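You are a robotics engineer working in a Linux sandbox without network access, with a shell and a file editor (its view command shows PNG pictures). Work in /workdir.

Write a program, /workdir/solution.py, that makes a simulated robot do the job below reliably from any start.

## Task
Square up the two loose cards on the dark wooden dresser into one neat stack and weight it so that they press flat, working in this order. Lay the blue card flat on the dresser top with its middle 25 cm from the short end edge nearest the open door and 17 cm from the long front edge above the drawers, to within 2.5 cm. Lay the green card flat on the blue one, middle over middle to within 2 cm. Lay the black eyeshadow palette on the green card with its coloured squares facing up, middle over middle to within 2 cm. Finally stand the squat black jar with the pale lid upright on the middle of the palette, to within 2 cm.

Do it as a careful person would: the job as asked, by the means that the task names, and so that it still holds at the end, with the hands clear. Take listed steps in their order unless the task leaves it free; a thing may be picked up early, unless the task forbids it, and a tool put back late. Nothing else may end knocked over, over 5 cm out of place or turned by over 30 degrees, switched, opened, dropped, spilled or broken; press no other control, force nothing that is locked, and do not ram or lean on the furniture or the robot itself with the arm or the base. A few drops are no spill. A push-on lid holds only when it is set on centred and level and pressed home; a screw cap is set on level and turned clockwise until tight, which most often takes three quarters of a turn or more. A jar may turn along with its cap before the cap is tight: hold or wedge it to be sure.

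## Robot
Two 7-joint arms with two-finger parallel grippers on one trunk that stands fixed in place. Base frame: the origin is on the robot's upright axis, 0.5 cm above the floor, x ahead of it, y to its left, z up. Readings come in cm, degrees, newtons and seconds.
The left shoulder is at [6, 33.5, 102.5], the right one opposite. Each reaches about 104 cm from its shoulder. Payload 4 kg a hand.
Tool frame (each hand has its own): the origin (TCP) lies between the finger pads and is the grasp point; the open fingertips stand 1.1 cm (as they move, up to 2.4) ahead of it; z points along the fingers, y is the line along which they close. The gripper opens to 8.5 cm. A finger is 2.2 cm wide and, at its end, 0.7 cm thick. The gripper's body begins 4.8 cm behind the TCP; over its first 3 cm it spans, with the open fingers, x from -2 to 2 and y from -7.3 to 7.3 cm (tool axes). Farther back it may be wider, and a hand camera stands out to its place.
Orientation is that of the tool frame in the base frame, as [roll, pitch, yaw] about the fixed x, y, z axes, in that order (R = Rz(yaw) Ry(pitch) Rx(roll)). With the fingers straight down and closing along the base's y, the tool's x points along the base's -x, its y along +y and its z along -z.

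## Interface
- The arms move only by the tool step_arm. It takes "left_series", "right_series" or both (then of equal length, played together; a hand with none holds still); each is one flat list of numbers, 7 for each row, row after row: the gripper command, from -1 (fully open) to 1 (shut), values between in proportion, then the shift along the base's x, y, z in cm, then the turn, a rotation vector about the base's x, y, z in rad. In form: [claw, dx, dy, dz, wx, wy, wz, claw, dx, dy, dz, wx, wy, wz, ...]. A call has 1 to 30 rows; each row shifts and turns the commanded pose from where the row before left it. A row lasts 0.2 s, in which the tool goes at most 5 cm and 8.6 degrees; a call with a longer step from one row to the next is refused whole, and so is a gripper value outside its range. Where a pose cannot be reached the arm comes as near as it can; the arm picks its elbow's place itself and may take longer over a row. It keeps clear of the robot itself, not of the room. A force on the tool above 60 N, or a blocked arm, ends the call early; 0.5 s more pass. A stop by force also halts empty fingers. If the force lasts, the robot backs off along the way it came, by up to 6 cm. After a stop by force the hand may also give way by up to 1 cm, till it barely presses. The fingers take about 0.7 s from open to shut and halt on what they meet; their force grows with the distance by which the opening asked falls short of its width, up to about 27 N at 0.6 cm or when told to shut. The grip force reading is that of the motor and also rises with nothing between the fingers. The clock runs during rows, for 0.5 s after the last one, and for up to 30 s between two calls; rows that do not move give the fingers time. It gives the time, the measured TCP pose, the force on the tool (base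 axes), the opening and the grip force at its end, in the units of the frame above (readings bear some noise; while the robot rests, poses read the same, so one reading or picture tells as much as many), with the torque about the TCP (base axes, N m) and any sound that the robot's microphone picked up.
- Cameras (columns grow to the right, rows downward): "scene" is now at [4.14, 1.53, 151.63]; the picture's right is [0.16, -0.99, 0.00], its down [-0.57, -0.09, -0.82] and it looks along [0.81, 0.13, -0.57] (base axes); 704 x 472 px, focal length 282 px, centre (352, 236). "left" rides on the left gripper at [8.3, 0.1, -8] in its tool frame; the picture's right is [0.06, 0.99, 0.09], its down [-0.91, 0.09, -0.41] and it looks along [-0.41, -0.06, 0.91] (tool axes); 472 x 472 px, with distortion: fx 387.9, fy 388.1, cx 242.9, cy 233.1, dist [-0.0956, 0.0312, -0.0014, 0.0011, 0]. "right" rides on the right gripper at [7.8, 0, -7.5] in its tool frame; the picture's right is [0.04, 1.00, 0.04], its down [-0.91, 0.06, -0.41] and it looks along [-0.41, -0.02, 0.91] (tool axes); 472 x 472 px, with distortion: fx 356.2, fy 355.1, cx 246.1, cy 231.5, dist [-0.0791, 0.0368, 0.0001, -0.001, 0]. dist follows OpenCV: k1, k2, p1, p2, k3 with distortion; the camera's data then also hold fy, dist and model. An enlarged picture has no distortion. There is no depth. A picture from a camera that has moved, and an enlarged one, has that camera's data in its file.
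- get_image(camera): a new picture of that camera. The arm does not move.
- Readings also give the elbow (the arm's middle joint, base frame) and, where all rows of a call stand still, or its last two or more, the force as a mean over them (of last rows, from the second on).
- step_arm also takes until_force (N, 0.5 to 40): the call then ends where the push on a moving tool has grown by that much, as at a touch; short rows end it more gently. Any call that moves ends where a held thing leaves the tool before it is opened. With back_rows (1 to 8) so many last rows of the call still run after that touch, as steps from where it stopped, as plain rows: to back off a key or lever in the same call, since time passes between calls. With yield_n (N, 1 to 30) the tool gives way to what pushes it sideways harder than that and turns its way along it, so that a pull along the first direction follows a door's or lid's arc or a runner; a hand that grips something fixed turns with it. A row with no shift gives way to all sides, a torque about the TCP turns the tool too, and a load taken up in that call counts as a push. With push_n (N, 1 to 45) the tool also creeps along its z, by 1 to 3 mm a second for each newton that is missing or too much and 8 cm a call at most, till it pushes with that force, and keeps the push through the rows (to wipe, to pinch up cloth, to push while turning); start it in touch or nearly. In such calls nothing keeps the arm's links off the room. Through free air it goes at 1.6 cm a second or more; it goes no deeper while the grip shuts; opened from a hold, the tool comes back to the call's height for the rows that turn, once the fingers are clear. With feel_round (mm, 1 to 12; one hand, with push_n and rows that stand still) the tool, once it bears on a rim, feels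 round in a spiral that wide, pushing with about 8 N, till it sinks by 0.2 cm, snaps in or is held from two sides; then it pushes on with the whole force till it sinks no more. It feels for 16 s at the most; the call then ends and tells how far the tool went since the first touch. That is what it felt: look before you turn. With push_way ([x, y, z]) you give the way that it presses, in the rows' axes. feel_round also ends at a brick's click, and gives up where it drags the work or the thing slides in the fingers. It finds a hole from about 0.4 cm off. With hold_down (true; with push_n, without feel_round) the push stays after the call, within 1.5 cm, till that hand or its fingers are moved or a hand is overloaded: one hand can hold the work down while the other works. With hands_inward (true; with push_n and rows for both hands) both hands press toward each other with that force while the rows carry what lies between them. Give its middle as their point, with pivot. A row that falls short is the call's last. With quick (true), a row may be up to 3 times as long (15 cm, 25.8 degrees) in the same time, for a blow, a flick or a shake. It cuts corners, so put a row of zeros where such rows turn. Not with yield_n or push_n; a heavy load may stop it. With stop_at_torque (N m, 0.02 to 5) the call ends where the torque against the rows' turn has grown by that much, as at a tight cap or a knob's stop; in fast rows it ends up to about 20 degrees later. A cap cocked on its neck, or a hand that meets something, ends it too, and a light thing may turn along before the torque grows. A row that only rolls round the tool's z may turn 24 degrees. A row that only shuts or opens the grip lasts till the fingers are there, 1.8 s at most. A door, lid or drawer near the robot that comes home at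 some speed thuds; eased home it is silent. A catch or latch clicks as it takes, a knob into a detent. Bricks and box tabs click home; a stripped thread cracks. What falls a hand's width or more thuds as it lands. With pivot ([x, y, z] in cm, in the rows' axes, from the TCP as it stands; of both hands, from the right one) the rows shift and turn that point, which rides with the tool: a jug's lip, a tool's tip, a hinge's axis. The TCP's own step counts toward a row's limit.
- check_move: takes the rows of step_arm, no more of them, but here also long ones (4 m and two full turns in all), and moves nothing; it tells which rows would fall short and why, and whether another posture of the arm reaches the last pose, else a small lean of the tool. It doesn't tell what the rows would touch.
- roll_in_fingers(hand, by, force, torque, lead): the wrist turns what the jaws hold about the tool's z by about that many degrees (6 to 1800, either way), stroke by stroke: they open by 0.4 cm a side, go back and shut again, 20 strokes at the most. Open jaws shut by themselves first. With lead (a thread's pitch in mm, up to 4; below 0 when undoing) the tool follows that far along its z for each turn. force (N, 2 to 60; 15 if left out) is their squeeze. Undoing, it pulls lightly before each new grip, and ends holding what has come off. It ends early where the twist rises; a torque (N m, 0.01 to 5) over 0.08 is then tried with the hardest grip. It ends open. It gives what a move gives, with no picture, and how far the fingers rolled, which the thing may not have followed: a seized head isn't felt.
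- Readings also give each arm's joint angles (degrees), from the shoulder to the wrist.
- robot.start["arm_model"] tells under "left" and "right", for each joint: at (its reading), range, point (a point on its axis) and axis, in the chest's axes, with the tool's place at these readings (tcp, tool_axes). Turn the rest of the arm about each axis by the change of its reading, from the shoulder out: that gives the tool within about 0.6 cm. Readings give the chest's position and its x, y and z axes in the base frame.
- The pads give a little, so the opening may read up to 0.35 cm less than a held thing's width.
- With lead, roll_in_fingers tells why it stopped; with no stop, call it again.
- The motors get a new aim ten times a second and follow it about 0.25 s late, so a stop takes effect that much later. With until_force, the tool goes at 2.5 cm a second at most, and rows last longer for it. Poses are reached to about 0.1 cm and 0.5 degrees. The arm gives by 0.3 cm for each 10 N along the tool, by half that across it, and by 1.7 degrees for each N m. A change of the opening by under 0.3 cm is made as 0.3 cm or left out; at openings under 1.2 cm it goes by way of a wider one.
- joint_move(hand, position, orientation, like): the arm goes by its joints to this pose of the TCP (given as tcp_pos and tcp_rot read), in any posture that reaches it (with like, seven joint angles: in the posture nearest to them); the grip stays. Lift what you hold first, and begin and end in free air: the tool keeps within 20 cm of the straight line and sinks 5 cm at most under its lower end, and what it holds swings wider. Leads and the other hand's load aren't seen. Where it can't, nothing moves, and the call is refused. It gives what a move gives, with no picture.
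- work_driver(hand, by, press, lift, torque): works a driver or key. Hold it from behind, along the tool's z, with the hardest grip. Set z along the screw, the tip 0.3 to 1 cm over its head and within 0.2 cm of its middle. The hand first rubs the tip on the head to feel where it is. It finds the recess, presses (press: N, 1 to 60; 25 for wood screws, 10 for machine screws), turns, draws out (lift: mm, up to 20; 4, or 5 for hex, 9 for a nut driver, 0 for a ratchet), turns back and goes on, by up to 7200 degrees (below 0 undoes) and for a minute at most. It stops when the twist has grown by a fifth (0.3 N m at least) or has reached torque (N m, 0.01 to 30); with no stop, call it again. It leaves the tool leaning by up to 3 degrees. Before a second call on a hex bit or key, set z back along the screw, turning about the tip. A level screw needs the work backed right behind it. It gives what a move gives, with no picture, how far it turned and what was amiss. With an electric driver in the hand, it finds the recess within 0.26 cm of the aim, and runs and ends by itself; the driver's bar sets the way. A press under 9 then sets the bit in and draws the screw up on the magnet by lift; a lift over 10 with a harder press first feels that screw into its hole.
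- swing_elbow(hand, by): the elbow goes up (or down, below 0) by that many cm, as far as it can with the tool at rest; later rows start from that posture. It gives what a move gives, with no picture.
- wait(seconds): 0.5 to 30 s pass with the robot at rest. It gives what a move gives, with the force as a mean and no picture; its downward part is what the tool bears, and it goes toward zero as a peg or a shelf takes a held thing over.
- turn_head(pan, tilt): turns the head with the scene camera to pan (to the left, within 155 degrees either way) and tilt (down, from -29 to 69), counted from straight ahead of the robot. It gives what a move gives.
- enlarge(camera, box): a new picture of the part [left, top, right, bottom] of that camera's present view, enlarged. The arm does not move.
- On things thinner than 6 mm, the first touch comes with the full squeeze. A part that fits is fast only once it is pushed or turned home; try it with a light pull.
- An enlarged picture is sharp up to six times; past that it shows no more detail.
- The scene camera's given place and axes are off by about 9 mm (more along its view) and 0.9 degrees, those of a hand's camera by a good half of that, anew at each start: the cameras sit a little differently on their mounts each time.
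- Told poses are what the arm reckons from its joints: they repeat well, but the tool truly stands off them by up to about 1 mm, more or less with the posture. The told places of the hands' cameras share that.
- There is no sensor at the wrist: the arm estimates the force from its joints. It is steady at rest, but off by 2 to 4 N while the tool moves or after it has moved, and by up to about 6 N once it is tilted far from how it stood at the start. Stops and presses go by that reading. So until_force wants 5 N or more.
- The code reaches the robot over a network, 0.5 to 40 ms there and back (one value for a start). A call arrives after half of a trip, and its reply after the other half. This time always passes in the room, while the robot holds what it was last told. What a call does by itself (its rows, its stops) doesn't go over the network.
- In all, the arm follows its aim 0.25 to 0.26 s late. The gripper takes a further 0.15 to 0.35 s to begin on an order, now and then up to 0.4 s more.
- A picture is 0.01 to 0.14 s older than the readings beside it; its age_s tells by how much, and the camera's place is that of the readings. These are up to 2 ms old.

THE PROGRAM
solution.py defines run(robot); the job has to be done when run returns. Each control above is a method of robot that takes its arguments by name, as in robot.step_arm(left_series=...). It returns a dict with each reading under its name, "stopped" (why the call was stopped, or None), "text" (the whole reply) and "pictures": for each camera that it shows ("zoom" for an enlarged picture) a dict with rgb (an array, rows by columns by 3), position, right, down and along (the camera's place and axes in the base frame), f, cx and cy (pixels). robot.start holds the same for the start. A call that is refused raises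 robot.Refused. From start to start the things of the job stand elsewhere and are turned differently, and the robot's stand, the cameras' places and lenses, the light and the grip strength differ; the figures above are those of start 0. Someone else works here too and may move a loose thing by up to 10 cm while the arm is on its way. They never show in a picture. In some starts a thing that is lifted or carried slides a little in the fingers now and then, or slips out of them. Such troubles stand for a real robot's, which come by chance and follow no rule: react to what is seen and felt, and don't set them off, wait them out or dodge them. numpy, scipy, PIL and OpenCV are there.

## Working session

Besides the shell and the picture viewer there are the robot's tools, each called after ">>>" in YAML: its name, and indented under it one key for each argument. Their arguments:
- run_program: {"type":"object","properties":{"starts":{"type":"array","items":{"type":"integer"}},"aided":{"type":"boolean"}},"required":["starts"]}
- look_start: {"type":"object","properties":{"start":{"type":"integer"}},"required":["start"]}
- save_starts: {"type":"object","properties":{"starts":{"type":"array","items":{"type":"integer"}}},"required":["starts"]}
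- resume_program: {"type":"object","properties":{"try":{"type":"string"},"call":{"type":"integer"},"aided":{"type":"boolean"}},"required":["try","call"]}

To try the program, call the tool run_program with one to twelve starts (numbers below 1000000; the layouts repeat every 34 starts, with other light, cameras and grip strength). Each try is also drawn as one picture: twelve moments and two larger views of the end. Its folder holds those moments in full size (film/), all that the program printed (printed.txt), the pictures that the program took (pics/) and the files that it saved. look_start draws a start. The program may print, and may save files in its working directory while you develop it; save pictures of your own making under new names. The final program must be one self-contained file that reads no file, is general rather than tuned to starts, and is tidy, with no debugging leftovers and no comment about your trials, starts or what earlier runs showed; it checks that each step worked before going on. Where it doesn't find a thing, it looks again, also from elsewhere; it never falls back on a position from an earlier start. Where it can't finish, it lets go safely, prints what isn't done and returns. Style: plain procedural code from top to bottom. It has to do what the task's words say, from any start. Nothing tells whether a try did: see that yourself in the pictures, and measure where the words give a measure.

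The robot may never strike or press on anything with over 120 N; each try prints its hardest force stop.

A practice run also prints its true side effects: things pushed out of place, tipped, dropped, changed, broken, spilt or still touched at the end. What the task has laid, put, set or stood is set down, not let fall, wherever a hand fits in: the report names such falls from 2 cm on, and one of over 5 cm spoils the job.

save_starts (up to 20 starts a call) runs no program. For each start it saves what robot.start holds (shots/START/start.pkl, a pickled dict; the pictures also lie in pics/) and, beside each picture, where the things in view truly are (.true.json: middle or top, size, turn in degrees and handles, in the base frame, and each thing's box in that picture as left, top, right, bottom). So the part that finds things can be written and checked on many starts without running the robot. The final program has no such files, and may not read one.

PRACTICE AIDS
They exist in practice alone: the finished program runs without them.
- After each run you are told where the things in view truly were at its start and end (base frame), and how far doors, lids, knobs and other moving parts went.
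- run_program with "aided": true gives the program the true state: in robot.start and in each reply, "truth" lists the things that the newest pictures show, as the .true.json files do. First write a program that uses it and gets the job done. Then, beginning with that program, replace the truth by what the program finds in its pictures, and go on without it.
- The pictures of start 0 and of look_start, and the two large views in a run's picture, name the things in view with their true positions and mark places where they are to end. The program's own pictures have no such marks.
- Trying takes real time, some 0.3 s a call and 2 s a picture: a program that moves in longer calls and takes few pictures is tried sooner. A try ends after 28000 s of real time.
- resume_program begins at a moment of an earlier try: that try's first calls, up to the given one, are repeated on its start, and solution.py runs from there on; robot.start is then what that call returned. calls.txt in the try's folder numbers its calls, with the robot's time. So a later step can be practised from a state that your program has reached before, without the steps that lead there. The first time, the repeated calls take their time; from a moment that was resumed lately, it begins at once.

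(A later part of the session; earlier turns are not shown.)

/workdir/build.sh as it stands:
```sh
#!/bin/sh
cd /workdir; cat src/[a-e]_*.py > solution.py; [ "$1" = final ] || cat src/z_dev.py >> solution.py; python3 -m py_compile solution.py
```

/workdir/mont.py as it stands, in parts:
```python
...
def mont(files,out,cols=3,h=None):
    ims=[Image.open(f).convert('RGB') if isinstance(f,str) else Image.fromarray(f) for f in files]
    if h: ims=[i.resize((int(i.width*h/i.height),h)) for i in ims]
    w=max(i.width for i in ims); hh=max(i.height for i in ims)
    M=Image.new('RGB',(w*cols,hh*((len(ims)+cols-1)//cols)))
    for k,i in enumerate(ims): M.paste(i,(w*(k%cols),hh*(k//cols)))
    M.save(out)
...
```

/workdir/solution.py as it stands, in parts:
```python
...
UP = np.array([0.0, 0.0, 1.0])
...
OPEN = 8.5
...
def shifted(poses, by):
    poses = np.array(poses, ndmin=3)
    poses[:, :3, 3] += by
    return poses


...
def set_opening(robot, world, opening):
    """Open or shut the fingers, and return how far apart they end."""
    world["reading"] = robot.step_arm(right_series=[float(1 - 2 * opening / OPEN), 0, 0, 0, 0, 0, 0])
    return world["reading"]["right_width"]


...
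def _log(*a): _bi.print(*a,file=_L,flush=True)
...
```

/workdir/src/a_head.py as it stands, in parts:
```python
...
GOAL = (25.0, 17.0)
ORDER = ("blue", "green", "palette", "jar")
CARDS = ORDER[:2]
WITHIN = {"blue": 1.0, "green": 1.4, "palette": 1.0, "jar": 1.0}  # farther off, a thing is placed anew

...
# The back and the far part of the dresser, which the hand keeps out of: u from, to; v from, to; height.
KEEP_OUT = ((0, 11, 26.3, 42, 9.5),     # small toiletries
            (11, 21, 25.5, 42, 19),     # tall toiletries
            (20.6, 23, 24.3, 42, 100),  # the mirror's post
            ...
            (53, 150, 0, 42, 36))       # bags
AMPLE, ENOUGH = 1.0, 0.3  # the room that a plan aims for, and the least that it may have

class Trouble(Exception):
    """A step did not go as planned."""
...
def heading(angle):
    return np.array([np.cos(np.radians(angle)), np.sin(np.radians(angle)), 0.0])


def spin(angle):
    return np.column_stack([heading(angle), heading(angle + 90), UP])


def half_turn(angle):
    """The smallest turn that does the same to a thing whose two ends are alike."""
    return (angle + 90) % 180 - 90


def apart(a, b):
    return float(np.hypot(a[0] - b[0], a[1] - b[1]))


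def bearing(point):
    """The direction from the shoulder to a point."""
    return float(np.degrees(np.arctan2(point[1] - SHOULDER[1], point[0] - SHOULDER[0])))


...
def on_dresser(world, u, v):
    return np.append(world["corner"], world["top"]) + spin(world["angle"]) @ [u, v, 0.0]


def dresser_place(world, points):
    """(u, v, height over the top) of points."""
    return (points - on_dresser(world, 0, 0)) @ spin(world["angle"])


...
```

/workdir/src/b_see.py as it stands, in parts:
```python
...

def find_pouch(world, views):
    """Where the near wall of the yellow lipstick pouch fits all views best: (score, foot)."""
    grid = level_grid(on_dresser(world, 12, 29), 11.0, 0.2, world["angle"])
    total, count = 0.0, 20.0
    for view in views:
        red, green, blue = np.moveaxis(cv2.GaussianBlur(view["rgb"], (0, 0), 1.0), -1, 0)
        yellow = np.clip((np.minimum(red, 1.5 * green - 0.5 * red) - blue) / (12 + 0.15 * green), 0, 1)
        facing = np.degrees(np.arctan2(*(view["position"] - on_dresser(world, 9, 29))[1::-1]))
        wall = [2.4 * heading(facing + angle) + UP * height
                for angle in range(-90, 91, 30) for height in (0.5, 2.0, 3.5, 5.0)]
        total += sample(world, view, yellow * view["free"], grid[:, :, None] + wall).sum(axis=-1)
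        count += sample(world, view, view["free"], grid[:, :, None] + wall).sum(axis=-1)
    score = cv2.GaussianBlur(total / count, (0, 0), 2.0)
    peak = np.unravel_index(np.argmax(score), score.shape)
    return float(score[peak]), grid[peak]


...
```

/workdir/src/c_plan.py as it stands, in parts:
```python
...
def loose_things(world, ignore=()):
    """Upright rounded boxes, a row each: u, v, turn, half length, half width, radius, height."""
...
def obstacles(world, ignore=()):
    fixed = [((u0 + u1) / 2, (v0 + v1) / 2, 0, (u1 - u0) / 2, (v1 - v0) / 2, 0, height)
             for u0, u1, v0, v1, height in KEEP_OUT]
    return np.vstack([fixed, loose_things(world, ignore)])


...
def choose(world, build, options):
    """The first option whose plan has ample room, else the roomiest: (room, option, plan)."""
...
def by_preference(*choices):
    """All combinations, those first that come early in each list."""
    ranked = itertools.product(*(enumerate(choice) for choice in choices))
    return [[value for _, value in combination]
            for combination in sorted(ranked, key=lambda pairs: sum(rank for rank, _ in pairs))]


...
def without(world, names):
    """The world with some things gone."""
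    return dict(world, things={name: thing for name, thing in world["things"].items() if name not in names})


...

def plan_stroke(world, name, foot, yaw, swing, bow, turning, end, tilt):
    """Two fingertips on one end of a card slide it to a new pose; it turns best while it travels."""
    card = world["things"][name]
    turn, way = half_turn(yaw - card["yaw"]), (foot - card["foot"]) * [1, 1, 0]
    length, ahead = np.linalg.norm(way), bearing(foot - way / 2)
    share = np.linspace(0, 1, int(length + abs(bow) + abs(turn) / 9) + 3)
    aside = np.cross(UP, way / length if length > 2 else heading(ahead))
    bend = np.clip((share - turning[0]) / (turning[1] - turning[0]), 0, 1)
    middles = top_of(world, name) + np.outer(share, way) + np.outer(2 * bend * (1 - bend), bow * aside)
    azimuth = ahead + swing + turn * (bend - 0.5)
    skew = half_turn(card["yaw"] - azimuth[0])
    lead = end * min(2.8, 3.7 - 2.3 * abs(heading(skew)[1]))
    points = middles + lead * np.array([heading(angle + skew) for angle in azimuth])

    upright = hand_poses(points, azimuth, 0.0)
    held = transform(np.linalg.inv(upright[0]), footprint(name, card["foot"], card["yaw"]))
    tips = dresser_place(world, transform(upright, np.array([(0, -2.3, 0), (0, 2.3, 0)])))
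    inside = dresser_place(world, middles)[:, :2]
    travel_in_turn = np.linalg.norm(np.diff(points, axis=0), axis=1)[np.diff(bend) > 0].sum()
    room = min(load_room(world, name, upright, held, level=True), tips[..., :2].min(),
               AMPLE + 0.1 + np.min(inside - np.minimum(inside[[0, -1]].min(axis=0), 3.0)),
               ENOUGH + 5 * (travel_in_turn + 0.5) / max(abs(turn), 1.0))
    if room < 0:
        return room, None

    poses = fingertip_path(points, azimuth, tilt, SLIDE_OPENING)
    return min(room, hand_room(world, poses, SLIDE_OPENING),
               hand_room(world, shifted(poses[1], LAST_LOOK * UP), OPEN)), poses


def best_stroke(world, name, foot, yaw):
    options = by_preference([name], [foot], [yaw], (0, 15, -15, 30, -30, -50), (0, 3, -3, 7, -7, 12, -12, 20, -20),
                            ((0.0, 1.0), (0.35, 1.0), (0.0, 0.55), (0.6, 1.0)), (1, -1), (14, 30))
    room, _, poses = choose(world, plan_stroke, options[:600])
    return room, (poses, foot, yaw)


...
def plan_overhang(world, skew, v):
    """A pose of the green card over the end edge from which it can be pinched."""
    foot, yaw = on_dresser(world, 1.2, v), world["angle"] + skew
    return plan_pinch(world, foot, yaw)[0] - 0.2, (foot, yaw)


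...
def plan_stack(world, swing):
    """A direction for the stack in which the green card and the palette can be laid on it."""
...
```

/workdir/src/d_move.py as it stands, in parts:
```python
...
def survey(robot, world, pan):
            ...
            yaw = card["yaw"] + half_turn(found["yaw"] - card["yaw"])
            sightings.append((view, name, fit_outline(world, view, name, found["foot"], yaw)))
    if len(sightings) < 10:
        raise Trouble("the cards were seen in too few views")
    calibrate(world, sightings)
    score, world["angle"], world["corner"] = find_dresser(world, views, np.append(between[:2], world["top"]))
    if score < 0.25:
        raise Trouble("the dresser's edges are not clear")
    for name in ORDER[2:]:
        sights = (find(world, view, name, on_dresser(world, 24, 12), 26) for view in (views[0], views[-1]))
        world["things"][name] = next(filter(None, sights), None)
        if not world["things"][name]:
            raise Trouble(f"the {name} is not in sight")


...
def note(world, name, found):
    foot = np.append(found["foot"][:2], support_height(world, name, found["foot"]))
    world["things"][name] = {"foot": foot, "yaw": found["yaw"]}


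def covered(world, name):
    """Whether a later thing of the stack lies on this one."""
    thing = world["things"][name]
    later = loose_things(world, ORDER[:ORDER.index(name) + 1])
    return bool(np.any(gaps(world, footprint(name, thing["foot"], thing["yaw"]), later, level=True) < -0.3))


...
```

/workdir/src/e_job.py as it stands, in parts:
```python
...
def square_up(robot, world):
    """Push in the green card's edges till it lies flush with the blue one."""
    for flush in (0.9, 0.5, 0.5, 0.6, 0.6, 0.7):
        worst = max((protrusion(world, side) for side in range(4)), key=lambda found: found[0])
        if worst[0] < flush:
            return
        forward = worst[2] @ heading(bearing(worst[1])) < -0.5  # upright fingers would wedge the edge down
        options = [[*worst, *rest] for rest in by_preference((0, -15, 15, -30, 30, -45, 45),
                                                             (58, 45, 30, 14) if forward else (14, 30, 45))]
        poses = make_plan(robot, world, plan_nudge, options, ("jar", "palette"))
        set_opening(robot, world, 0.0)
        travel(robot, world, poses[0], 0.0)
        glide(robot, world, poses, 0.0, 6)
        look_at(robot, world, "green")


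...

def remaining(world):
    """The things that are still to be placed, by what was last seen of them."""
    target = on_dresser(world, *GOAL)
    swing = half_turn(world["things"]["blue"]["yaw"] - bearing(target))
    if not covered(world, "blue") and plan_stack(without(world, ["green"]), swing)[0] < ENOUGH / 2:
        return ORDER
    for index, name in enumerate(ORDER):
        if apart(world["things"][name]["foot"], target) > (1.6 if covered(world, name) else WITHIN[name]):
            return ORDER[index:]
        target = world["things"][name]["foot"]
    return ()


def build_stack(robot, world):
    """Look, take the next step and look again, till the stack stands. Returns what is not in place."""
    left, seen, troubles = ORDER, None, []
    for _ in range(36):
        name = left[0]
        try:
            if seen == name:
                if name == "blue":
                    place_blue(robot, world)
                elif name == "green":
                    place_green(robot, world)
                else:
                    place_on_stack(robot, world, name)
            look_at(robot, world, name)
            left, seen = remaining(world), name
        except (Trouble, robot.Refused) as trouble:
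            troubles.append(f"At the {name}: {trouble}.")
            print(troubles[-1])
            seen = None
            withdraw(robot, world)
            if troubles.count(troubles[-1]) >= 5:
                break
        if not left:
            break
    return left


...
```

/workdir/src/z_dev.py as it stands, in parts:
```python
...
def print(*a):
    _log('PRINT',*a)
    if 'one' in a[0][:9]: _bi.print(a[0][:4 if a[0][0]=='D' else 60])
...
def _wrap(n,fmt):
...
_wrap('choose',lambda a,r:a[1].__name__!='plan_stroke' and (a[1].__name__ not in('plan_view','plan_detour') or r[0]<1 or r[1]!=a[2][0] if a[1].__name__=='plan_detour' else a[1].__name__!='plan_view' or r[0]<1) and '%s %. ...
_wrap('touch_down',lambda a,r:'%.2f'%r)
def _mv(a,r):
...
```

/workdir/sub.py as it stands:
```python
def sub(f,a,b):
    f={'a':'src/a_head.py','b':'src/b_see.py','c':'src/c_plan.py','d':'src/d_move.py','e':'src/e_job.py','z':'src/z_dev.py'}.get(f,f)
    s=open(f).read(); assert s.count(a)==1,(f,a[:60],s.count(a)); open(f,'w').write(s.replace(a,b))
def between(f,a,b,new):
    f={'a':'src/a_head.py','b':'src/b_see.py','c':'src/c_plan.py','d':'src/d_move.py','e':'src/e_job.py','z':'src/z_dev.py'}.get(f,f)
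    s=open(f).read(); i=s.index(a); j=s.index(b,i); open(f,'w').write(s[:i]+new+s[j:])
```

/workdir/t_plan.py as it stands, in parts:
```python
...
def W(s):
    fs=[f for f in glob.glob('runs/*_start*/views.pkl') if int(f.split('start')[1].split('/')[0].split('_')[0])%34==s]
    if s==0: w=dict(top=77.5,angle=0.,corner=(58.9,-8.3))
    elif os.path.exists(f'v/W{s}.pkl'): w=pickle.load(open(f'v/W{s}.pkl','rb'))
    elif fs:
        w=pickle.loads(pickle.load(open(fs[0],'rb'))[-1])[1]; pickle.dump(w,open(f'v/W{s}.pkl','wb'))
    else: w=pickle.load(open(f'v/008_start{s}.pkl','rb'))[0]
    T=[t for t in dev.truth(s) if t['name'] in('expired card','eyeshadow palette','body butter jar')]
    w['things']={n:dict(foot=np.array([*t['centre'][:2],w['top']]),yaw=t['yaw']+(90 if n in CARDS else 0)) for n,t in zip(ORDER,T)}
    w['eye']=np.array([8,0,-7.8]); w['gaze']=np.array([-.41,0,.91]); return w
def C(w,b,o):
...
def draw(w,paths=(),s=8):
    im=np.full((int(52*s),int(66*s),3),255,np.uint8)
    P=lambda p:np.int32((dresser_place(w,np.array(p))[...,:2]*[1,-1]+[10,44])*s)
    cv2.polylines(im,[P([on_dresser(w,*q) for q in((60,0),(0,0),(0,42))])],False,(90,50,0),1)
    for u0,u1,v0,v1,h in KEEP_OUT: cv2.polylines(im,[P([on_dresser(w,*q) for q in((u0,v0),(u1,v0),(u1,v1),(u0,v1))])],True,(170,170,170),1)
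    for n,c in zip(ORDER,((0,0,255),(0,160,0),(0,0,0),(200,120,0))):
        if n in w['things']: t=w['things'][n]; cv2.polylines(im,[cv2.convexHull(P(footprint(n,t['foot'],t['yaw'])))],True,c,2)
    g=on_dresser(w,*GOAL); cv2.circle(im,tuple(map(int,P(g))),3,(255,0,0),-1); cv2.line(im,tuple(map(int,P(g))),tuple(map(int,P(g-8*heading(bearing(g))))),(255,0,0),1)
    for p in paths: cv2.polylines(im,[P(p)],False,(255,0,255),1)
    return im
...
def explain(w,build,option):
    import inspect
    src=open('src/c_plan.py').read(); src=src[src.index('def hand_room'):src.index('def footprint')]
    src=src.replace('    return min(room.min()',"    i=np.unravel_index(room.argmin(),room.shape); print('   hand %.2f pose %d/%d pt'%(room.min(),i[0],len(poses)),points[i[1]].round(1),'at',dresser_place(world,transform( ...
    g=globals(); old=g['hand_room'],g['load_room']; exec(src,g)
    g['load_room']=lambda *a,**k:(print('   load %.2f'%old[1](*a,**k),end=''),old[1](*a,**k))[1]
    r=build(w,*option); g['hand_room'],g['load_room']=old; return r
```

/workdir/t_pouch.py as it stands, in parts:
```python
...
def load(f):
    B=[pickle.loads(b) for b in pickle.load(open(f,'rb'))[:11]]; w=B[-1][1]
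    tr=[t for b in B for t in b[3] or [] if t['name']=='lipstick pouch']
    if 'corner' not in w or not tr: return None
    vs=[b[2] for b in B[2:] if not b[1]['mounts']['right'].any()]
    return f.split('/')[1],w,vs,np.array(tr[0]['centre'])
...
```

```bash
cd /workdir && cat > /tmp/a.py <<'E'
import sys; sys.path.insert(0,'/workdir')
from sub import sub,between
sub('a','''KEEP_OUT = ((0, 11, 26.3, 42, 9.5),     # small toiletries
            (11, 21, 25.5, 42, 19),     # tall toiletries''','''KEEP_OUT = ((-6, 11, 30.5, 42, 9.5),    # low toiletries
            (11, 21, 24.3, 42, 19),     # tall toiletries''')
sub('a','''AMPLE, ENOUGH =''','''POUCH = ((3.1, 5.9), (2.4, 9.1))  # radius and height of the pouch by the cards, and of the lipstick in it
AMPLE, ENOUGH =''')
sub('c','''    return np.vstack([fixed, loose_things(world, ignore)])''','''    pouch = [(*dresser_place(world, world["pouch"])[:2], 0, 0, 0, *part) for part in POUCH]
    return np.vstack([fixed, pouch, loose_things(world, ignore)])''')
sub('d','''    for name in ORDER[2:]:
        sights''','''    score, world["pouch"] = find_pouch(world, views)
    if score < 0.2:
        raise Trouble("the pouch by the cards is not in sight")
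    for name in ORDER[2:]:
        sights''')
sub('z','''_wrap('touch_down\'''','''_wrap('find_pouch',lambda a,r:'%.2f %s'%(r[0],r[1].round(1)))
_wrap('in_hand',lambda a,r:str(r.round(1)))
_wrap('touch_down\'''')
sub('t_plan.py',"    w['eye']=","    P={k%34:x for k,x in pickle.load(open('clutter.pkl','rb'))['lipstick pouch'].items()}; w['pouch']=on_dresser(w,*np.add(P.get(s,(9,28))[:2],[0,-.2]))\n    w['eye']=")
E
python3 /tmp/a.py; ./build.sh; cat t_job.py | cut -c1-200
```

```text
"""offline dry run of the job logic with ideal actions"""
import t_plan as T
from t_plan import *
def dry(w,verbose=True):
    out=[]; rooms=[]
    uv=lambda f:'(%.0f,%.0f)'%tuple(dresser_place(w,f)[:2])
    T.look_at=lambda *a:None
    def sl(r,w,n,s): out.append('slide %s%s'%(n[0],uv(s[1]))); note(w,n,dict(foot=s[1],yaw=s[2]))
    def tr(r,w,n,p): out.append('move %s%s t%.0f'%(n[0],uv(p[1]),np.degrees(np.arccos(-p[0][0][0,2,2])))); note(w,n,dict(foot=p[1],yaw=p[2]))
    T.slide,T.transfer=sl,tr
    for n in('move','set_opening','swing_to','head_view','travel','hand_view'): setattr(T,n,lambda *a,**k:None)
    if hasattr(T,'lay_green'): T.lay_green=lambda r,w,p,c:(note(w,'green',w['things']['blue']))
    T.find=lambda w,v,n,near,r:dict(foot=near)
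    if not hasattr(T,'_c'): T._c=T.choose
    def ch(w_,b,o):
        r=T._c(w_,b,o)
        if b.__name__ in('plan_slide','plan_carry') and r[0]<.7: out.append('[%.2f]'%r[0])
        return r
    T.choose=ch
    t=time.time(); ok=False
    for k in range(16):
        left=remaining(w)
        if not left: ok=True; break
        try: {'blue':place_blue,'green':place_green}.get(left[0],lambda r,w:place_on_stack(r,w,left[0]))(None,w)
        except Trouble as e:
            if 'had to' not in str(e): out.append('!!%s: %s'%(left[0],e)); break
    return ok,' '.join(out).replace('slide ','').replace('move ','').replace('(25,17)','*')+' %.0fs'%(time.time()-t)
if __name__=='__main__':
    for s in map(int,sys.argv[1:]): print(s,*dry(W(s)))
```

```bash
cd /workdir && nproc; sed -i "s/    for s in map(int,sys.argv\[1:\]): print(s,\*dry(W(s)))/    for s in map(int,sys.argv[1:]): print(s,dry(W(s))[1])/" t_job.py; export OMP_NUM_THREADS=1; seq 0 33 | xargs -P 3 -n 4 python3 t_job.py | sort -n | sed -E 's/ j\* t[0-9]+//'
```

```text
2
0 j(5,6) t22 p(35,8) t60 b* [0.68] g(1,19) p* t45 19s
1 [0.43] b(20,17) b* [0.70] g(4,21) g(1,19) p* t24 40s
2 p(35,8) t27 b* g(3,20) g(1,19) p* t24 27s
3 [0.56] b(20,17) b* g(3,20) g(1,19) p* t27 27s
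4 p(35,8) t24 b* [0.19] [0.19] [0.19] [0.19] [0.19] [0.19] [0.19] [0.19] !!green: there is no room for the hand 110s
5 p(35,8) t30 b(20,16) b* g(3,21) g(1,19) p* t24 12s
6 p(35,8) t33 b* g(1,19) p* t24 4s
7 [0.58] b* b* g(2,18) g(1,17) p* t33 39s
8 p(38,11) t30 b* b* g(2,20) g(1,19) p* t24 40s
9 j(20,6) t22 b* [0.69] g(1,17) j(13,6) t22 p* t33 45s
10 b* g(2,22) g(1,21) p* t24 19s
11 b(11,15) b* g(2,22) g(1,21) p* t24 34s
12 b* g(1,19) p* t27 5s
13 j(5,5) t22 b* g(2,21) g(1,21) [0.42] p* t24 14s
14 b* b* g(3,20) g(1,17) p* t27 29s
15 b* [0.15] [0.15] [0.15] [0.15] [0.15] [0.15] [0.15] [0.15] !!green: there is no room for the hand 151s
16 b* g(1,21) p* t24 36s
17 p(38,16) t24 b* g(1,19) p* t24 37s
18 b(15,16) b* g(3,19) g(1,17) p* t30 28s
19 b(20,16) b* g(3,21) g(1,19) p* t33 28s
20 [0.55] b* b* [0.43] g(2,20) g(1,19) p* t24 41s
21 [0.49] b* b* g(3,20) g(1,19) p* t24 23s
22 b* [0.44] g(2,22) g(1,21) p* t24 45s
23 b* g(3,21) g(1,19) p* t30 6s
24 [0.62] b(20,17) b* g(3,21) g(1,19) p* t51 23s
25 p(35,8) t24 [0.62] b(20,17) b* g(3,21) g(1,19) p* t24 25s
26 j(8,6) t22 b* g(1,19) p* t27 5s
27 [0.69] b* g(2,21) g(1,21) p* t24 26s
28 p(35,8) t36 [0.63] b* b* g(1,17) p* t30 28s
29 b* [0.59] g(2,21) g(1,21) [0.49] p* t24 39s
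30 b* [0.46] g(4,21) g(1,19) p* t27 11s
31 p(35,8) t24 b(20,17) b* g(3,20) g(1,19) p* t24 16s
32 p(38,13) t24 b* g(2,22) p* t24 5s
33 [0.47] b* b* g(3,21) g(1,19) p* t24 28s
```

```bash
cd /workdir; sed -n '26,50p' t_plan.py | cut -c1-240; python3 - <<'E'
from sub import sub
sub('t_plan.py',"    g=on_dresser(w,*GOAL); cv2.circle","    cv2.circle(im,tuple(map(int,P(w['pouch']))),int(3.1*s),(200,200,0),2)\n    g=on_dresser(w,*GOAL); cv2.circle")
from t_plan import *
ims=[]
for s in (4,15,16):
    w=W(s); g=on_dresser(w,*GOAL); note(w,'blue',dict(foot=g,yaw=bearing(g)+10)); c=w['things']['green']
    print(s,dresser_place(w,c['foot']).round(1),round(half_turn(c['yaw']-w['angle'])),round(bearing(c['foot'])-w['angle']),dresser_place(w,w['pouch']).round(1))
    for sk in (0,10,18,25,30): print('  ',sk,[round(float(plan_overhang(w,sk,v)[0]),1) for v in (13,15,17,19,21)])
    ims.append(draw(w,s=6))
dev.mont(ims,'v/a.png',3,h=312)
E
```

```text
    return im
if __name__=='__main__':
  ims=[]
  for s in map(int,sys.argv[1:]):
    w=W(s); w0=w; print('\n',s,end=''); g=on_dresser(w,*GOAL)
    yaw=C(w,plan_stack,[[x] for x in (10,20,0,28,-10,36,-20,-30)])
    p=C(w,plan_slide,slide_options('blue',g,yaw,0.)); w=imagine(w,'blue',g,yaw)
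    ims.append(draw(w0,[p[0][1:-1,:3,3],cv2.convexHull(np.float32(footprint('blue',g,yaw)[:,:2]))[[0,1,2,3,-1,0],0]@np.eye(3)[:2]]))
    f,y=C(w,plan_overhang,by_preference((0,10,18,25,30),sorted(range(7,23,2),key=lambda o:abs(o-19))))
    C(w,plan_slide,slide_options('green',f,y,1.3)); w=imagine(w,'green',f,y)
    _,(ri,lift,az,d)=plan_pinch(w,f,y)
    C(w,plan_carry,carry_options(transform(lift[-1],far_end(d))[0],az,d)); w=imagine(w,'green',g,yaw)
    C(w,plan_transfer,transfer_options('palette',g,yaw)); w=imagine(w,'palette',g,yaw)
    C(w,plan_transfer,transfer_options('jar',g+1.46*UP,yaw))
  dev.mont(ims,'v/a.png',3)
def explain(w,build,option):
    import inspect
    src=open('src/c_plan.py').read(); src=src[src.index('def hand_room'):src.index('def footprint')]
    src=src.replace('    return min(room.min()',"    i=np.unravel_index(room.argmin(),room.shape); print('   hand %.2f pose %d/%d pt'%(room.min(),i[0],len(poses)),points[i[1]].round(1),'at',dresser_place(world,transform(poses,points)[i[:2]]
    g=globals(); old=g['hand_room'],g['load_room']; exec(src,g)
    g['load_room']=lambda *a,**k:(print('   load %.2f'%old[1](*a,**k),end=''),old[1](*a,**k))[1]
    r=build(w,*option); g['hand_room'],g['load_room']=old; return r
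4 [ 5.6 23.6  0. ] -2 73 [ 9.  27.8  0. ]
   0 [-0.3, -0.2, -0.0, -0.9, -1.8]
   10 [-0.0, 0.1, 0.2, 0.3, 0.5]
   18 [0.2, 0.3, 0.4, 0.5, 0.7]
   25 [0.2, 0.4, 0.5, 0.6, 0.8]
   30 [0.2, 0.4, 0.5, 0.7, 0.8]
15 [ 6.1 23.7  0. ] 0 77 [ 9.7 29.5  0. ]
   0 [-0.3, -1.2, -2.0, -2.9, -3.8]
   10 [-0.1, 0.1, 0.2, 0.3, -0.6]
   18 [0.2, 0.3, 0.4, 0.6, 0.8]
   25 [0.3, 0.4, 0.6, 0.7, 0.9]
   30 [0.4, 0.5, 0.6, 0.8, 1.0]
16 [ 4.7 21.6  0. ] 6 76 [10.6 26.1  0. ]
   0 [-0.3, -0.7, -1.6, -2.5, -3.3]
   10 [-0.0, 0.1, 0.2, 0.4, -0.1]
   18 [0.2, 0.3, 0.4, 0.6, 0.7]
   25 [0.3, 0.4, 0.6, 0.7, 0.9]
   30 [0.3, 0.5, 0.6, 0.8, 0.9]
```

View /workdir/v/a.png

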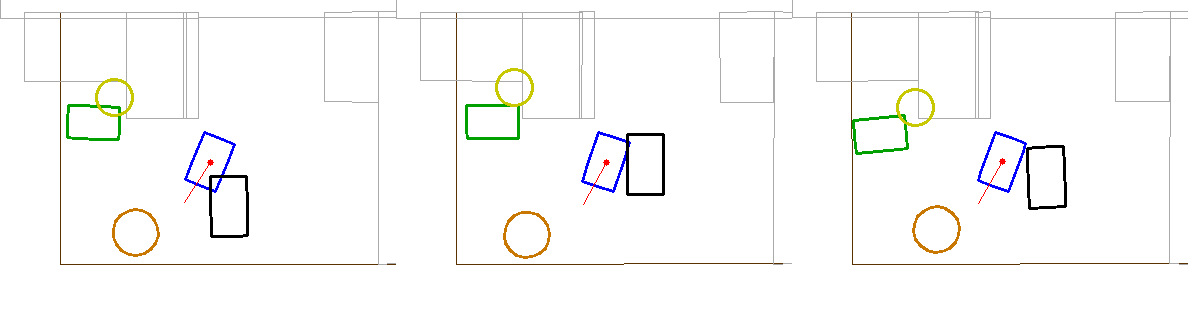

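```bash
cd /workdir && cat > /tmp/a.py <<'E'
import sys; sys.path.insert(0,'/workdir')
from sub import sub,between
sub('c','''swing, bow, turning, end, tilt):
    """Two fingertips on one end of a card slide it to a new pose; it turns best while it travels."""''','''swing, bow, turning, spot, tilt):
    """Two fingertips slide a card to a new pose; it turns best while it travels.

    spot tells toward which end of the card they press, and how far toward its near side.
    """''')
sub('c','''    lead = end * min(2.8, 3.7 - 2.3 * abs(heading(skew)[1]))
    points = middles + lead * np.array([heading(angle + skew) for angle in azimuth])
''','''    crosswise = heading(skew)[1]
    lead = [spot[0] * min(2.8, 3.7 - 2.3 * abs(crosswise)), spot[1] * crosswise * abs(crosswise), 0.0]
    points = middles + [spin(angle + skew) @ lead for angle in azimuth]
''')
sub('c','''(0.6, 1.0)), (1, -1), (14, 30))''','''(0.6, 1.0)),
                            ((1, 0), (-1, 0), (-1, 1.5), (1, 1.5)), (14, 30))''')
sub('t_plan.py',"src.index('def footprint')","src.index('def load_room')")
E
python3 /tmp/a.py; export OMP_NUM_THREADS=1;  echo 4 15 16 22 1 20| xargs -P 2 -n 1 python3 t_job.py | sort -n; python3 - <<'E'
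from t_plan import *
for s in (4,15):
    w=W(s); g=on_dresser(w,*GOAL); note(w,'blue',dict(foot=g,yaw=bearing(g)+10)); c=w['things']['green']
    o=by_preference(['green'], [on_dresser(w,4,21)], [c['yaw']], (0, 15, -15, 30, -30, -50), (0,),((0.0, 1.0),), ((1, 0), (-1, 0), (-1, 1.5), (1, 1.5)), (14, 30,42))
    r=choose(w,plan_stroke,o); print(s,r[0],r[1][3:]); explain(w,plan_stroke,r[1])
E
```

```text
1 [0.54] b(15,17) b* g(1,19) p* t24 j* t25 19s
4 p(35,8) t24 b(20,16) b* g(1,21) [0.51] p* t24 j* t22 6s
15 b* g(1,21) p* t24 j* t22 31s
16 b* g(1,21) p* t24 j* t22 21s
20 [0.59] b(20,17) b* g(1,19) p* t24 j* t22 21s
22 b(20,16) b* g(1,21) p* t24 j* t22 22s
4 1.1 [0, 0, (0.0, 1.0), (1, 1.5), 42]
   load 1.10   hand 1.58 pose 4/18 pt [1.1 1.9 2.3] at [ 9.3 23.1  5.2] box [ 9.  27.8  5.9] reach 53.0 j [ 25. 101.] tilt 42
   hand 2.47 pose 0/1 pt [ 8.7  0.  -9.3] at [ 6.9 21.7 18.7] box [16.  33.2 19. ] reach 51.8 j [22. 82.] tilt 42
15 1.1 [0, 0, (0.0, 1.0), (1, 1.5), 42]
   load 1.10   hand 1.16 pose 0/18 pt [1.1 2.6 2.3] at [10.5 23.3 12.6] box [16.  33.2 19. ] reach 55.0 j [26. 96.] tilt 42
   hand 1.92 pose 0/1 pt [ 8.7  0.  -9.3] at [ 7.5 21.8 18.7] box [16.  33.2 19. ] reach 53.8 j [22. 74.] tilt 42
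```

```bash
cd /workdir && cat > /tmp/a.py <<'E'
import sys; sys.path.insert(0,'/workdir')
from sub import sub,between
sub('c','(14, 30))\n    room, _, poses = choose(world, plan_stroke, options[:600])','(14, 30, 42))\n    room, _, poses = choose(world, plan_stroke, options[:900])')
sub('a','''WITHIN = {"blue": 1.0, "green": 1.4, "palette": 1.0, "jar": 1.0}  # farther off, a thing is placed anew''',
'''NEAT = {"blue": 1.0, "green": 1.3, "palette": 1.0, "jar": 1.0}  # farther off, a thing is placed anew
CLOSE = 1.6  # this near will do for a thing that is covered, or after many attempts''')
sub('e','for flush in (0.9, 0.5, 0.5, 0.6, 0.6, 0.7):','for flush in (0.5, 0.5, 0.6, 0.7, 0.8):')
between('e','def remaining','def build_stack','''def remaining(world, fussy):
    """The things that are still to be placed, by what was last seen of them."""
    blue, green = (world["things"][name] for name in CARDS)
    target = on_dresser(world, *GOAL)
    swing = half_turn(blue["yaw"] - bearing(target))
    if not covered(world, "blue") and plan_stack(without(world, ["green"]), swing)[0] < ENOUGH / 2:
        return ORDER
    for index, name in enumerate(ORDER):
        off = apart(world["things"][name]["foot"], target)
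        untidy = off > NEAT[name] or (name == "green" and abs(half_turn(green["yaw"] - blue["yaw"])) > 12)
        if off > CLOSE or (untidy and fussy and not covered(world, name)):
            return ORDER[index:]
        target = world["things"][name]["foot"]
    return ()


''')
sub('e','    for _ in range(36):','    for step in range(40):')
sub('e','remaining(world), name','remaining(world, step < 22), name')
sub('t_job.py','remaining(w)','remaining(w,True)')
E
python3 /tmp/a.py; ./build.sh
```

```text
(no output)
```

>>> run_program:
  starts: [16,19,31,4,49,86]
  aided: true

```text
start 16: the program ran to its end; ended at 15 s after 6 calls; force stops 0; side effects: none; picture: runs/022_start16/film.png
truly, at the start (base frame, cm): expired card middle [67.3, -5.0, 78.3], turned -139.0 degrees; expired card middle [72.2, -1.6, 78.3], turned -135.0 degrees; eyeshadow palette middle [84.3, -27.5, 78.9], turned -138.0 degrees; body butter jar middle [65.9, -18.9, 81.6], turned -145.0 degrees; lid middle [65.9, -18.9, 84.7], turned -145.0 degrees; lipstick middle [80.0, -2.4, 82.9], turned -100.0 degrees
truly, at the end (base frame, cm): expired card middle [67.3, -5.0, 78.3], turned -139.0 degrees; expired card middle [72.2, -1.6, 78.3], turned -135.0 degrees; eyeshadow palette middle [84.3, -27.5, 78.9], turned -138.0 degrees; body butter jar middle [65.9, -18.9, 81.6], turned -145.0 degrees; lid middle [65.9, -18.9, 84.7], turned -145.0 degrees
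CRASH KeyError('pouch')
goal [ 81.8 -20.7  78. ]

start 19: the program ran to its end; ended at 15 s after 6 calls; force stops 0; side effects: none; picture: runs/022_start19/film.png
truly, at the start (base frame, cm): expired card middle [71.0, -0.7, 78.3], turned -134.0 degrees; expired card middle [75.8, 5.6, 78.3], turned -131.0 degrees; eyeshadow palette middle [89.8, -23.2, 78.9], turned -136.0 degrees; body butter jar middle [71.1, -11.5, 81.7], turned -116.0 degrees; lid middle [71.1, -11.5, 84.7], turned -116.0 degrees; lipstick middle [81.5, 11.5, 82.9], turned -148.0 degrees; lipstick pouch middle [80.7, 11.2, 81.2], turned -148.0 degrees
truly, at the end (base frame, cm): expired card middle [71.0, -0.7, 78.3], turned -134.0 degrees; expired card middle [75.8, 5.6, 78.3], turned -131.0 degrees; eyeshadow palette middle [89.8, -23.2, 78.9], turned -136.0 degrees; body butter jar middle [71.1, -11.5, 81.7], turned -116.0 degrees; lid middle [71.1, -11.5, 84.7], turned -116.0 degrees
CRASH KeyError('pouch')
goal [ 85.6 -10.1  78. ]

start 31: the program ran to its end; ended at 14 s after 6 calls; force stops 0; side effects: none; picture: runs/022_start31/film.png
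truly, at the start (base frame, cm): expired card middle [69.5, 1.7, 78.9], turned -135.0 degrees; expired card middle [74.3, 5.8, 78.9], turned -139.0 degrees; eyeshadow palette middle [83.9, -19.6, 79.5], turned -132.0 degrees; body butter jar middle [68.5, -11.4, 82.3], turned -150.0 degrees; lid middle [68.5, -11.4, 85.3], turned -150.0 degrees
truly, at the end (base frame, cm): expired card middle [69.5, 1.7, 78.9], turned -135.0 degrees; expired card middle [74.3, 5.8, 78.9], turned -139.0 degrees; eyeshadow palette middle [83.9, -19.6, 79.5], turned -132.0 degrees; body butter jar middle [68.5, -11.4, 82.3], turned -150.0 degrees; lid middle [68.5, -11.4, 85.3], turned -150.0 degrees
CRASH KeyError('pouch')
goal [ 86.  -11.5  78. ]

start 4: the program ran to its end; ended at 16 s after 6 calls; force stops 0; side effects: none; picture: runs/022_start4/film.png
truly, at the start (base frame, cm): expired card middle [63.0, -0.2, 78.1], turned -134.0 degrees; expired card middle [68.0, 7.1, 78.1], turned -132.0 degrees; eyeshadow palette middle [76.3, -18.1, 78.7], turned -129.0 degrees; body butter jar middle [61.6, -11.4, 81.5], turned -128.0 degrees; lipstick middle [76.7, 7.2, 82.7], turned -109.0 degrees; lid middle [61.6, -11.4, 84.5], turned -128.0 degrees; lipstick pouch middle [76.2, 6.5, 81.0], turned -109.0 degrees; shower cap middle [78.8, 19.2, 82.7], turned -130.0 degrees; hair tint bowl middle [79.1, 19.3, 80.9], turned -130.0 degrees; body lotion tube middle [85.8, 9.6, 87.3], turned -124.0 degrees
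truly, at the end (base frame, cm): expired card middle [63.0, -0.2, 78.1], turned -134.0 degrees; expired card middle [68.0, 7.1, 78.1], turned -132.0 degrees; eyeshadow palette middle [76.3, -18.1, 78.7], turned -129.0 degrees; body butter jar middle [61.6, -11.4, 81.5], turned -128.0 degrees; lid middle [61.6, -11.4, 84.5], turned -128.0 degrees
CRASH KeyError('pouch')
goal [77.9 -7.2 78. ]

start 49: the program ran to its end; ended at 14 s after 6 calls; force stops 0; side effects: none; picture: runs/022_start49/film.png
truly, at the start (base frame, cm): expired card middle [66.3, -1.6, 78.3], turned -135.0 degrees; expired card middle [72.9, 2.8, 78.3], turned -138.0 degrees; eyeshadow palette middle [84.6, -20.9, 78.9], turned -138.0 degrees; body butter jar middle [62.7, -14.0, 81.6], turned -145.0 degrees; lid middle [62.7, -14.0, 84.7], turned -145.0 degrees; lipstick middle [80.5, 4.5, 82.9], turned -136.0 degrees; lipstick pouch middle [79.8, 4.1, 81.1], turned -136.0 degrees
truly, at the end (base frame, cm): expired card middle [66.3, -1.6, 78.3], turned -135.0 degrees; expired card middle [72.9, 2.8, 78.3], turned -138.0 degrees; eyeshadow palette middle [84.6, -20.9, 78.9], turned -138.0 degrees; body butter jar middle [62.7, -14.0, 81.6], turned -145.0 degrees; lid middle [62.7, -14.0, 84.7], turned -145.0 degrees
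CRASH KeyError('pouch')
goal [ 82.6 -14.   78. ]

start 86: the program ran to its end; ended at 16 s after 6 calls; force stops 0; side effects: none; picture: runs/022_start86/film.png
truly, at the start (base frame, cm): expired card middle [71.4, 2.7, 77.3], turned -136.0 degrees; expired card middle [75.1, 7.5, 77.3], turned -135.0 degrees; eyeshadow palette middle [89.9, -17.9, 77.9], turned -141.0 degrees; body butter jar middle [70.4, -9.7, 80.7], turned -117.0 degrees; lid middle [70.4, -9.7, 83.7], turned -117.0 degrees; lipstick middle [82.1, 10.2, 81.9], turned -125.0 degrees; lipstick pouch middle [81.5, 9.6, 80.2], turned -125.0 degrees
truly, at the end (base frame, cm): expired card middle [71.4, 2.7, 77.3], turned -136.0 degrees; expired card middle [75.1, 7.5, 77.3], turned -135.0 degrees; eyeshadow palette middle [89.9, -17.9, 77.9], turned -141.0 degrees; body butter jar middle [70.4, -9.7, 80.7], turned -117.0 degrees; lid middle [70.4, -9.7, 83.7], turned -117.0 degrees
CRASH KeyError('pouch')
goal [86.2 -6.8 78. ]
```

```bash
cd /workdir && cat > /tmp/a.py <<'E'
import sys; sys.path.insert(0,'/workdir')
from sub import sub,between
sub('d','''    front = on_dresser(world, 13, 10)
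''','''    _, world["pouch"] = find_pouch(world, views)
    front = on_dresser(world, 13, 10)
''')
E
python3 /tmp/a.py; ./build.sh; rm -rf runs/022_*; python3 -m pyflakes solution.py 2>&1 | head -3
```

```text
python3.13: No module named pyflakes
```

>>> run_program:
  starts: [16]
  aided: true

```text
start 16: the program ran to its end; ended at 269 s after 131 calls; force stops 0; side effects: none; picture: runs/023_start16/film.png
truly, at the start (base frame, cm): expired card middle [67.3, -5.0, 78.3], turned -139.0 degrees; expired card middle [72.2, -1.6, 78.3], turned -135.0 degrees; eyeshadow palette middle [84.3, -27.5, 78.9], turned -138.0 degrees; body butter jar middle [65.9, -18.9, 81.6], turned -145.0 degrees; lid middle [65.9, -18.9, 84.7], turned -145.0 degrees; lipstick middle [80.0, -2.4, 82.9], turned -100.0 degrees
truly, at the end (base frame, cm): expired card middle [80.8, -19.7, 78.3], turned -55.0 degrees; expired card middle [80.6, -19.8, 78.4], turned -55.0 degrees; eyeshadow palette middle [80.5, -19.9, 79.1], turned -145.0 degrees; body butter jar middle [80.5, -19.8, 83.1], turned -148.0 degrees; lid middle [80.5, -19.8, 86.2], turned -148.0 degrees
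truly, parts that move: dresser top left drawer slides from 0 (shut) to 306 (open) mm: 0 at the start, 0 to 0 on the way, 0 at the end; dresser middle left drawer slides from 0 (shut) to 306 (open) mm: 0 at the start, 0 to 0 on the way, 0 at the end
Done
goal [ 81.5 -20.2  78.2]
```

>>> run_program:
  starts: [19,31,4,49,86]
  aided: true

```text
start 19: the program ran to its end; ended at 262 s after 144 calls; force stops 0; side effects: none; picture: runs/024_start19/film.png
truly, at the start (base frame, cm): expired card middle [71.0, -0.7, 78.3], turned -134.0 degrees; expired card middle [75.8, 5.6, 78.3], turned -131.0 degrees; eyeshadow palette middle [89.8, -23.2, 78.9], turned -136.0 degrees; body butter jar middle [71.1, -11.5, 81.7], turned -116.0 degrees; lid middle [71.1, -11.5, 84.7], turned -116.0 degrees; lipstick middle [81.5, 11.5, 82.9], turned -148.0 degrees; lipstick pouch middle [80.7, 11.2, 81.2], turned -148.0 degrees
truly, at the end (base frame, cm): expired card middle [86.6, -11.7, 78.3], turned -66.0 degrees; expired card middle [86.3, -11.6, 78.4], turned -65.0 degrees; eyeshadow palette middle [86.3, -11.5, 79.1], turned -155.0 degrees; body butter jar middle [86.2, -11.6, 83.2], turned -120.0 degrees
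truly, parts that move: dresser top left drawer slides from 0 (shut) to 306 (open) mm: 0 at the start, 0 to 0 on the way, 0 at the end; dresser middle left drawer slides from 0 (shut) to 306 (open) mm: 0 at the start, 0 to 0 on the way, 0 at the end
Done
goal [ 86.5 -11.8  78.3]

start 31: the program ran to its end; ended at 282 s after 153 calls; force stops 0; side effects: none; picture: runs/024_start31/film.png
truly, at the start (base frame, cm): expired card middle [69.5, 1.7, 78.9], turned -135.0 degrees; expired card middle [74.3, 5.8, 78.9], turned -139.0 degrees; eyeshadow palette middle [83.9, -19.6, 79.5], turned -132.0 degrees; body butter jar middle [68.5, -11.4, 82.3], turned -150.0 degrees; lid middle [68.5, -11.4, 85.3], turned -150.0 degrees
truly, at the end (base frame, cm): expired card middle [84.4, -11.2, 78.9], turned -65.0 degrees; expired card middle [84.5, -11.1, 79.0], turned -65.0 degrees; eyeshadow palette middle [84.5, -11.1, 79.7], turned -155.0 degrees; body butter jar middle [84.5, -11.0, 83.8], turned -154.0 degrees
truly, parts that move: dresser top left drawer slides from 0 (shut) to 306 (open) mm: 0 at the start, 0 to 0 on the way, 0 at the end; dresser middle left drawer slides from 0 (shut) to 306 (open) mm: 0 at the start, 0 to 0 on the way, 0 at the end
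Done
goal [ 84.2 -11.5  78.9]

start 4: the program ran to its end; ended at 284 s after 158 calls; force stops 0; side effects: none; picture: runs/024_start4/film.png
truly, at the start (base frame, cm): expired card middle [63.0, -0.2, 78.1], turned -134.0 degrees; expired card middle [68.0, 7.1, 78.1], turned -132.0 degrees; eyeshadow palette middle [76.3, -18.1, 78.7], turned -129.0 degrees; body butter jar middle [61.6, -11.4, 81.5], turned -128.0 degrees; lipstick middle [76.7, 7.2, 82.7], turned -109.0 degrees; lid middle [61.6, -11.4, 84.5], turned -128.0 degrees; lipstick pouch middle [76.2, 6.5, 81.0], turned -109.0 degrees; shower cap middle [78.8, 19.2, 82.7], turned -130.0 degrees; hair tint bowl middle [79.1, 19.3, 80.9], turned -130.0 degrees; body lotion tube middle [85.8, 9.6, 87.3], turned -124.0 degrees
truly, at the end (base frame, cm): expired card middle [78.5, -10.1, 78.1], turned -64.0 degrees; expired card middle [78.5, -10.2, 78.2], turned -64.0 degrees; eyeshadow palette middle [78.5, -10.2, 78.9], turned -154.0 degrees; body butter jar middle [78.6, -10.2, 83.0], turned -132.0 degrees
truly, parts that move: dresser top left drawer slides from 0 (shut) to 306 (open) mm: 0 at the start, 0 to 0 on the way, 0 at the end; dresser middle left drawer slides from 0 (shut) to 306 (open) mm: 0 at the start, 0 to 0 on the way, 0 at the end
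Done
goal [ 78.6 -10.3  78.1]

start 49: the program ran to its end; ended at 272 s after 130 calls; force stops 0; side effects: none; picture: runs/024_start49/film.png
truly, at the start (base frame, cm): expired card middle [66.3, -1.6, 78.3], turned -135.0 degrees; expired card middle [72.9, 2.8, 78.3], turned -138.0 degrees; eyeshadow palette middle [84.6, -20.9, 78.9], turned -138.0 degrees; body butter jar middle [62.7, -14.0, 81.6], turned -145.0 degrees; lid middle [62.7, -14.0, 84.7], turned -145.0 degrees; lipstick middle [80.5, 4.5, 82.9], turned -136.0 degrees; lipstick pouch middle [79.8, 4.1, 81.1], turned -136.0 degrees
truly, at the end (base frame, cm): expired card middle [81.0, -15.2, 78.3], turned -49.0 degrees; expired card middle [80.9, -15.3, 78.4], turned -49.0 degrees; eyeshadow palette middle [81.0, -15.3, 79.1], turned -139.0 degrees; body butter jar middle [81.1, -15.4, 83.1], turned -152.0 degrees
truly, parts that move: dresser top left drawer slides from 0 (shut) to 306 (open) mm: 0 at the start, 0 to 0 on the way, 0 at the end; dresser middle left drawer slides from 0 (shut) to 306 (open) mm: 0 at the start, 0 to 0 on the way, 0 at the end
Done
goal [ 80.5 -15.7  78.2]

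start 86: the program ran to its end; ended at 322 s after 158 calls; force stops 0; side effects: none; picture: runs/024_start86/film.png
truly, at the start (base frame, cm): expired card middle [71.4, 2.7, 77.3], turned -136.0 degrees; expired card middle [75.1, 7.5, 77.3], turned -135.0 degrees; eyeshadow palette middle [89.9, -17.9, 77.9], turned -141.0 degrees; body butter jar middle [70.4, -9.7, 80.7], turned -117.0 degrees; lid middle [70.4, -9.7, 83.7], turned -117.0 degrees; lipstick middle [82.1, 10.2, 81.9], turned -125.0 degrees; lipstick pouch middle [81.5, 9.6, 80.2], turned -125.0 degrees
truly, at the end (base frame, cm): expired card middle [86.5, -9.7, 77.3], turned -67.0 degrees; expired card middle [86.4, -9.7, 77.4], turned -66.0 degrees; eyeshadow palette middle [86.5, -9.6, 78.1], turned -156.0 degrees; body butter jar middle [86.5, -9.6, 82.2], turned -119.0 degrees
truly, parts that move: dresser top left drawer slides from 0 (shut) to 306 (open) mm: 0 at the start, 0 to 0 on the way, 0 at the end; dresser middle left drawer slides from 0 (shut) to 306 (open) mm: 0 at the start, 0 to 0 on the way, 0 at the end
Done
goal [ 85.7 -10.   77.3]
```

```bash
cd /workdir && cat > dg.sh <<'E'
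#!/bin/sh
# digest of a run
cd /workdir; python3 lg.py $1 | sed -E 's/stopped in row [0-9]+ \(right hand\): //g; s/drawer.*//; s/the commanded[^;]*//g; s/ the / /g' | cut -c1-600
E
chmod +x dg.sh; ./dg.sh 024
```

```text
19 | 
31 | #37 blue: held thing left tool; ; 
4 | #44 blue: palette had to be set aside.; 
49 | 
86 | 
```

```bash
cd /workdir && ls runs | tail -7 && ./build.sh && cp solution.py good_024.py
cat src/e_job.py | sed -n '40,80p'
```

```text
021_start31
023_start16
024_start19
024_start31
024_start4
024_start49
024_start86
        travel(robot, world, poses[0], 0.0)
        glide(robot, world, poses, 0.0, 6)
        look_at(robot, world, "green")


def carry(robot, world, name, path, foot, yaw):
    """Carry a held thing toward a pose, and note how far it came."""
    try:
        move(robot, world, path, 0.0, 1.5)
    finally:
        note(world, name, {"foot": foot + tool_pose(world)[:3, 3] - path[-1, :3, 3], "yaw": yaw})


def transfer(robot, world, name, plan):
    """Grip the palette or the jar, carry it low with an eye on how it hangs, and set it down by touch."""
    (come, path, leave), foot, yaw = plan
    width, grasp = SIZE[name][1], transform(np.linalg.inv(leave[0]), foot)
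    travel(robot, world, come[0], OPEN)
    move(robot, world, come[1], OPEN, 1.0, until_force=12)
    confirm(robot, world, name, 0.35)
    move(robot, world, come[2], OPEN, 0.5, until_force=8)
    set_opening(robot, world, 0.0)
    if not -0.7 < set_opening(robot, world, 0.0) - width < 1.3:
        raise Trouble(f"the fingers did not close on the {name}")
    gripped = in_hand(robot, world, name, grasp)

    stops, free_spot = subdivide(path, 4.0, 90.0)[-4:], path[:1]
    for k, leg in enumerate([np.array([path[0], stops[0]]), *stops[1:, None]], 1):
        over = transform(leg[-1], grasp)[0]
        carry(robot, world, name, leg, over, yaw)
        if world["reading"]["right_width"] < width - 1.0:
            raise Trouble(f"the {name} slipped out")
        off = in_hand(robot, world, name, grasp)
        if gaps(world, footprint(name, over, yaw), loose_things(world, [name]), level=True).min() > 0.5:
            free_spot = leg[-1:]
        if k < len(stops) and gripped[2] - off[2] > 1.2:
            carry(robot, world, name, shifted(free_spot, UP), transform(free_spot[0], grasp)[0], yaw)
            raise Trouble(f"the {name} slid in the fingers")

    off[2] = 0.0
    if np.linalg.norm(off) > 0.4:
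```

```bash
cd /workdir && cat > x2.py <<'E'
_carry=carry; _did=[]
def carry(robot,world,name,path,foot,yaw):
    mode=_MODE(world); goal=on_dresser(world,*GOAL); d=apart(foot,goal)
    if _did or name!=mode[0]: return _carry(robot,world,name,path,foot,yaw)
    if name=='green':
        _did.append(1); k=mode[1]
        _carry(robot,world,name,path[:k],foot+path[k-1,:3,3]-path[-1,:3,3],yaw)
        set_opening(robot,world,2.0); set_opening(robot,world,0.0); raise Trouble('INJECT drop')
    if mode[1]=='shove':
        _carry(robot,world,name,shifted(path,-2.9*UP),foot,yaw)
        if d<1.5: _did.append(1); raise Trouble('INJECT shove')
        return
    _carry(robot,world,name,path,foot,yaw)
    if d<mode[2]:
        _did.append(1); set_opening(robot,world,OPEN); _log('PRINT INJECT',mode,round(d,1))
        if mode[1]=='drop': raise Trouble('INJECT drop')
        set_opening(robot,world,0.0)
def _MODE(world):
    g=on_dresser(world,*GOAL)
    return min(_MODES,key=lambda m:apart(m[0],g))[1]
E
./build.sh; cat x2.py >> solution.py; cat >> solution.py <<'E'
_MODES=[((86.5,-11.8),('jar','drop',7.8)),((82.9,-4),('jar','shove')),((80.5,-15.7),('jar','sag',7.8)),((83,-10.1),('green',25)),((87,-7.4),('green',5))]
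E
python3 -m py_compile solution.py
```

```text
(no output)
```

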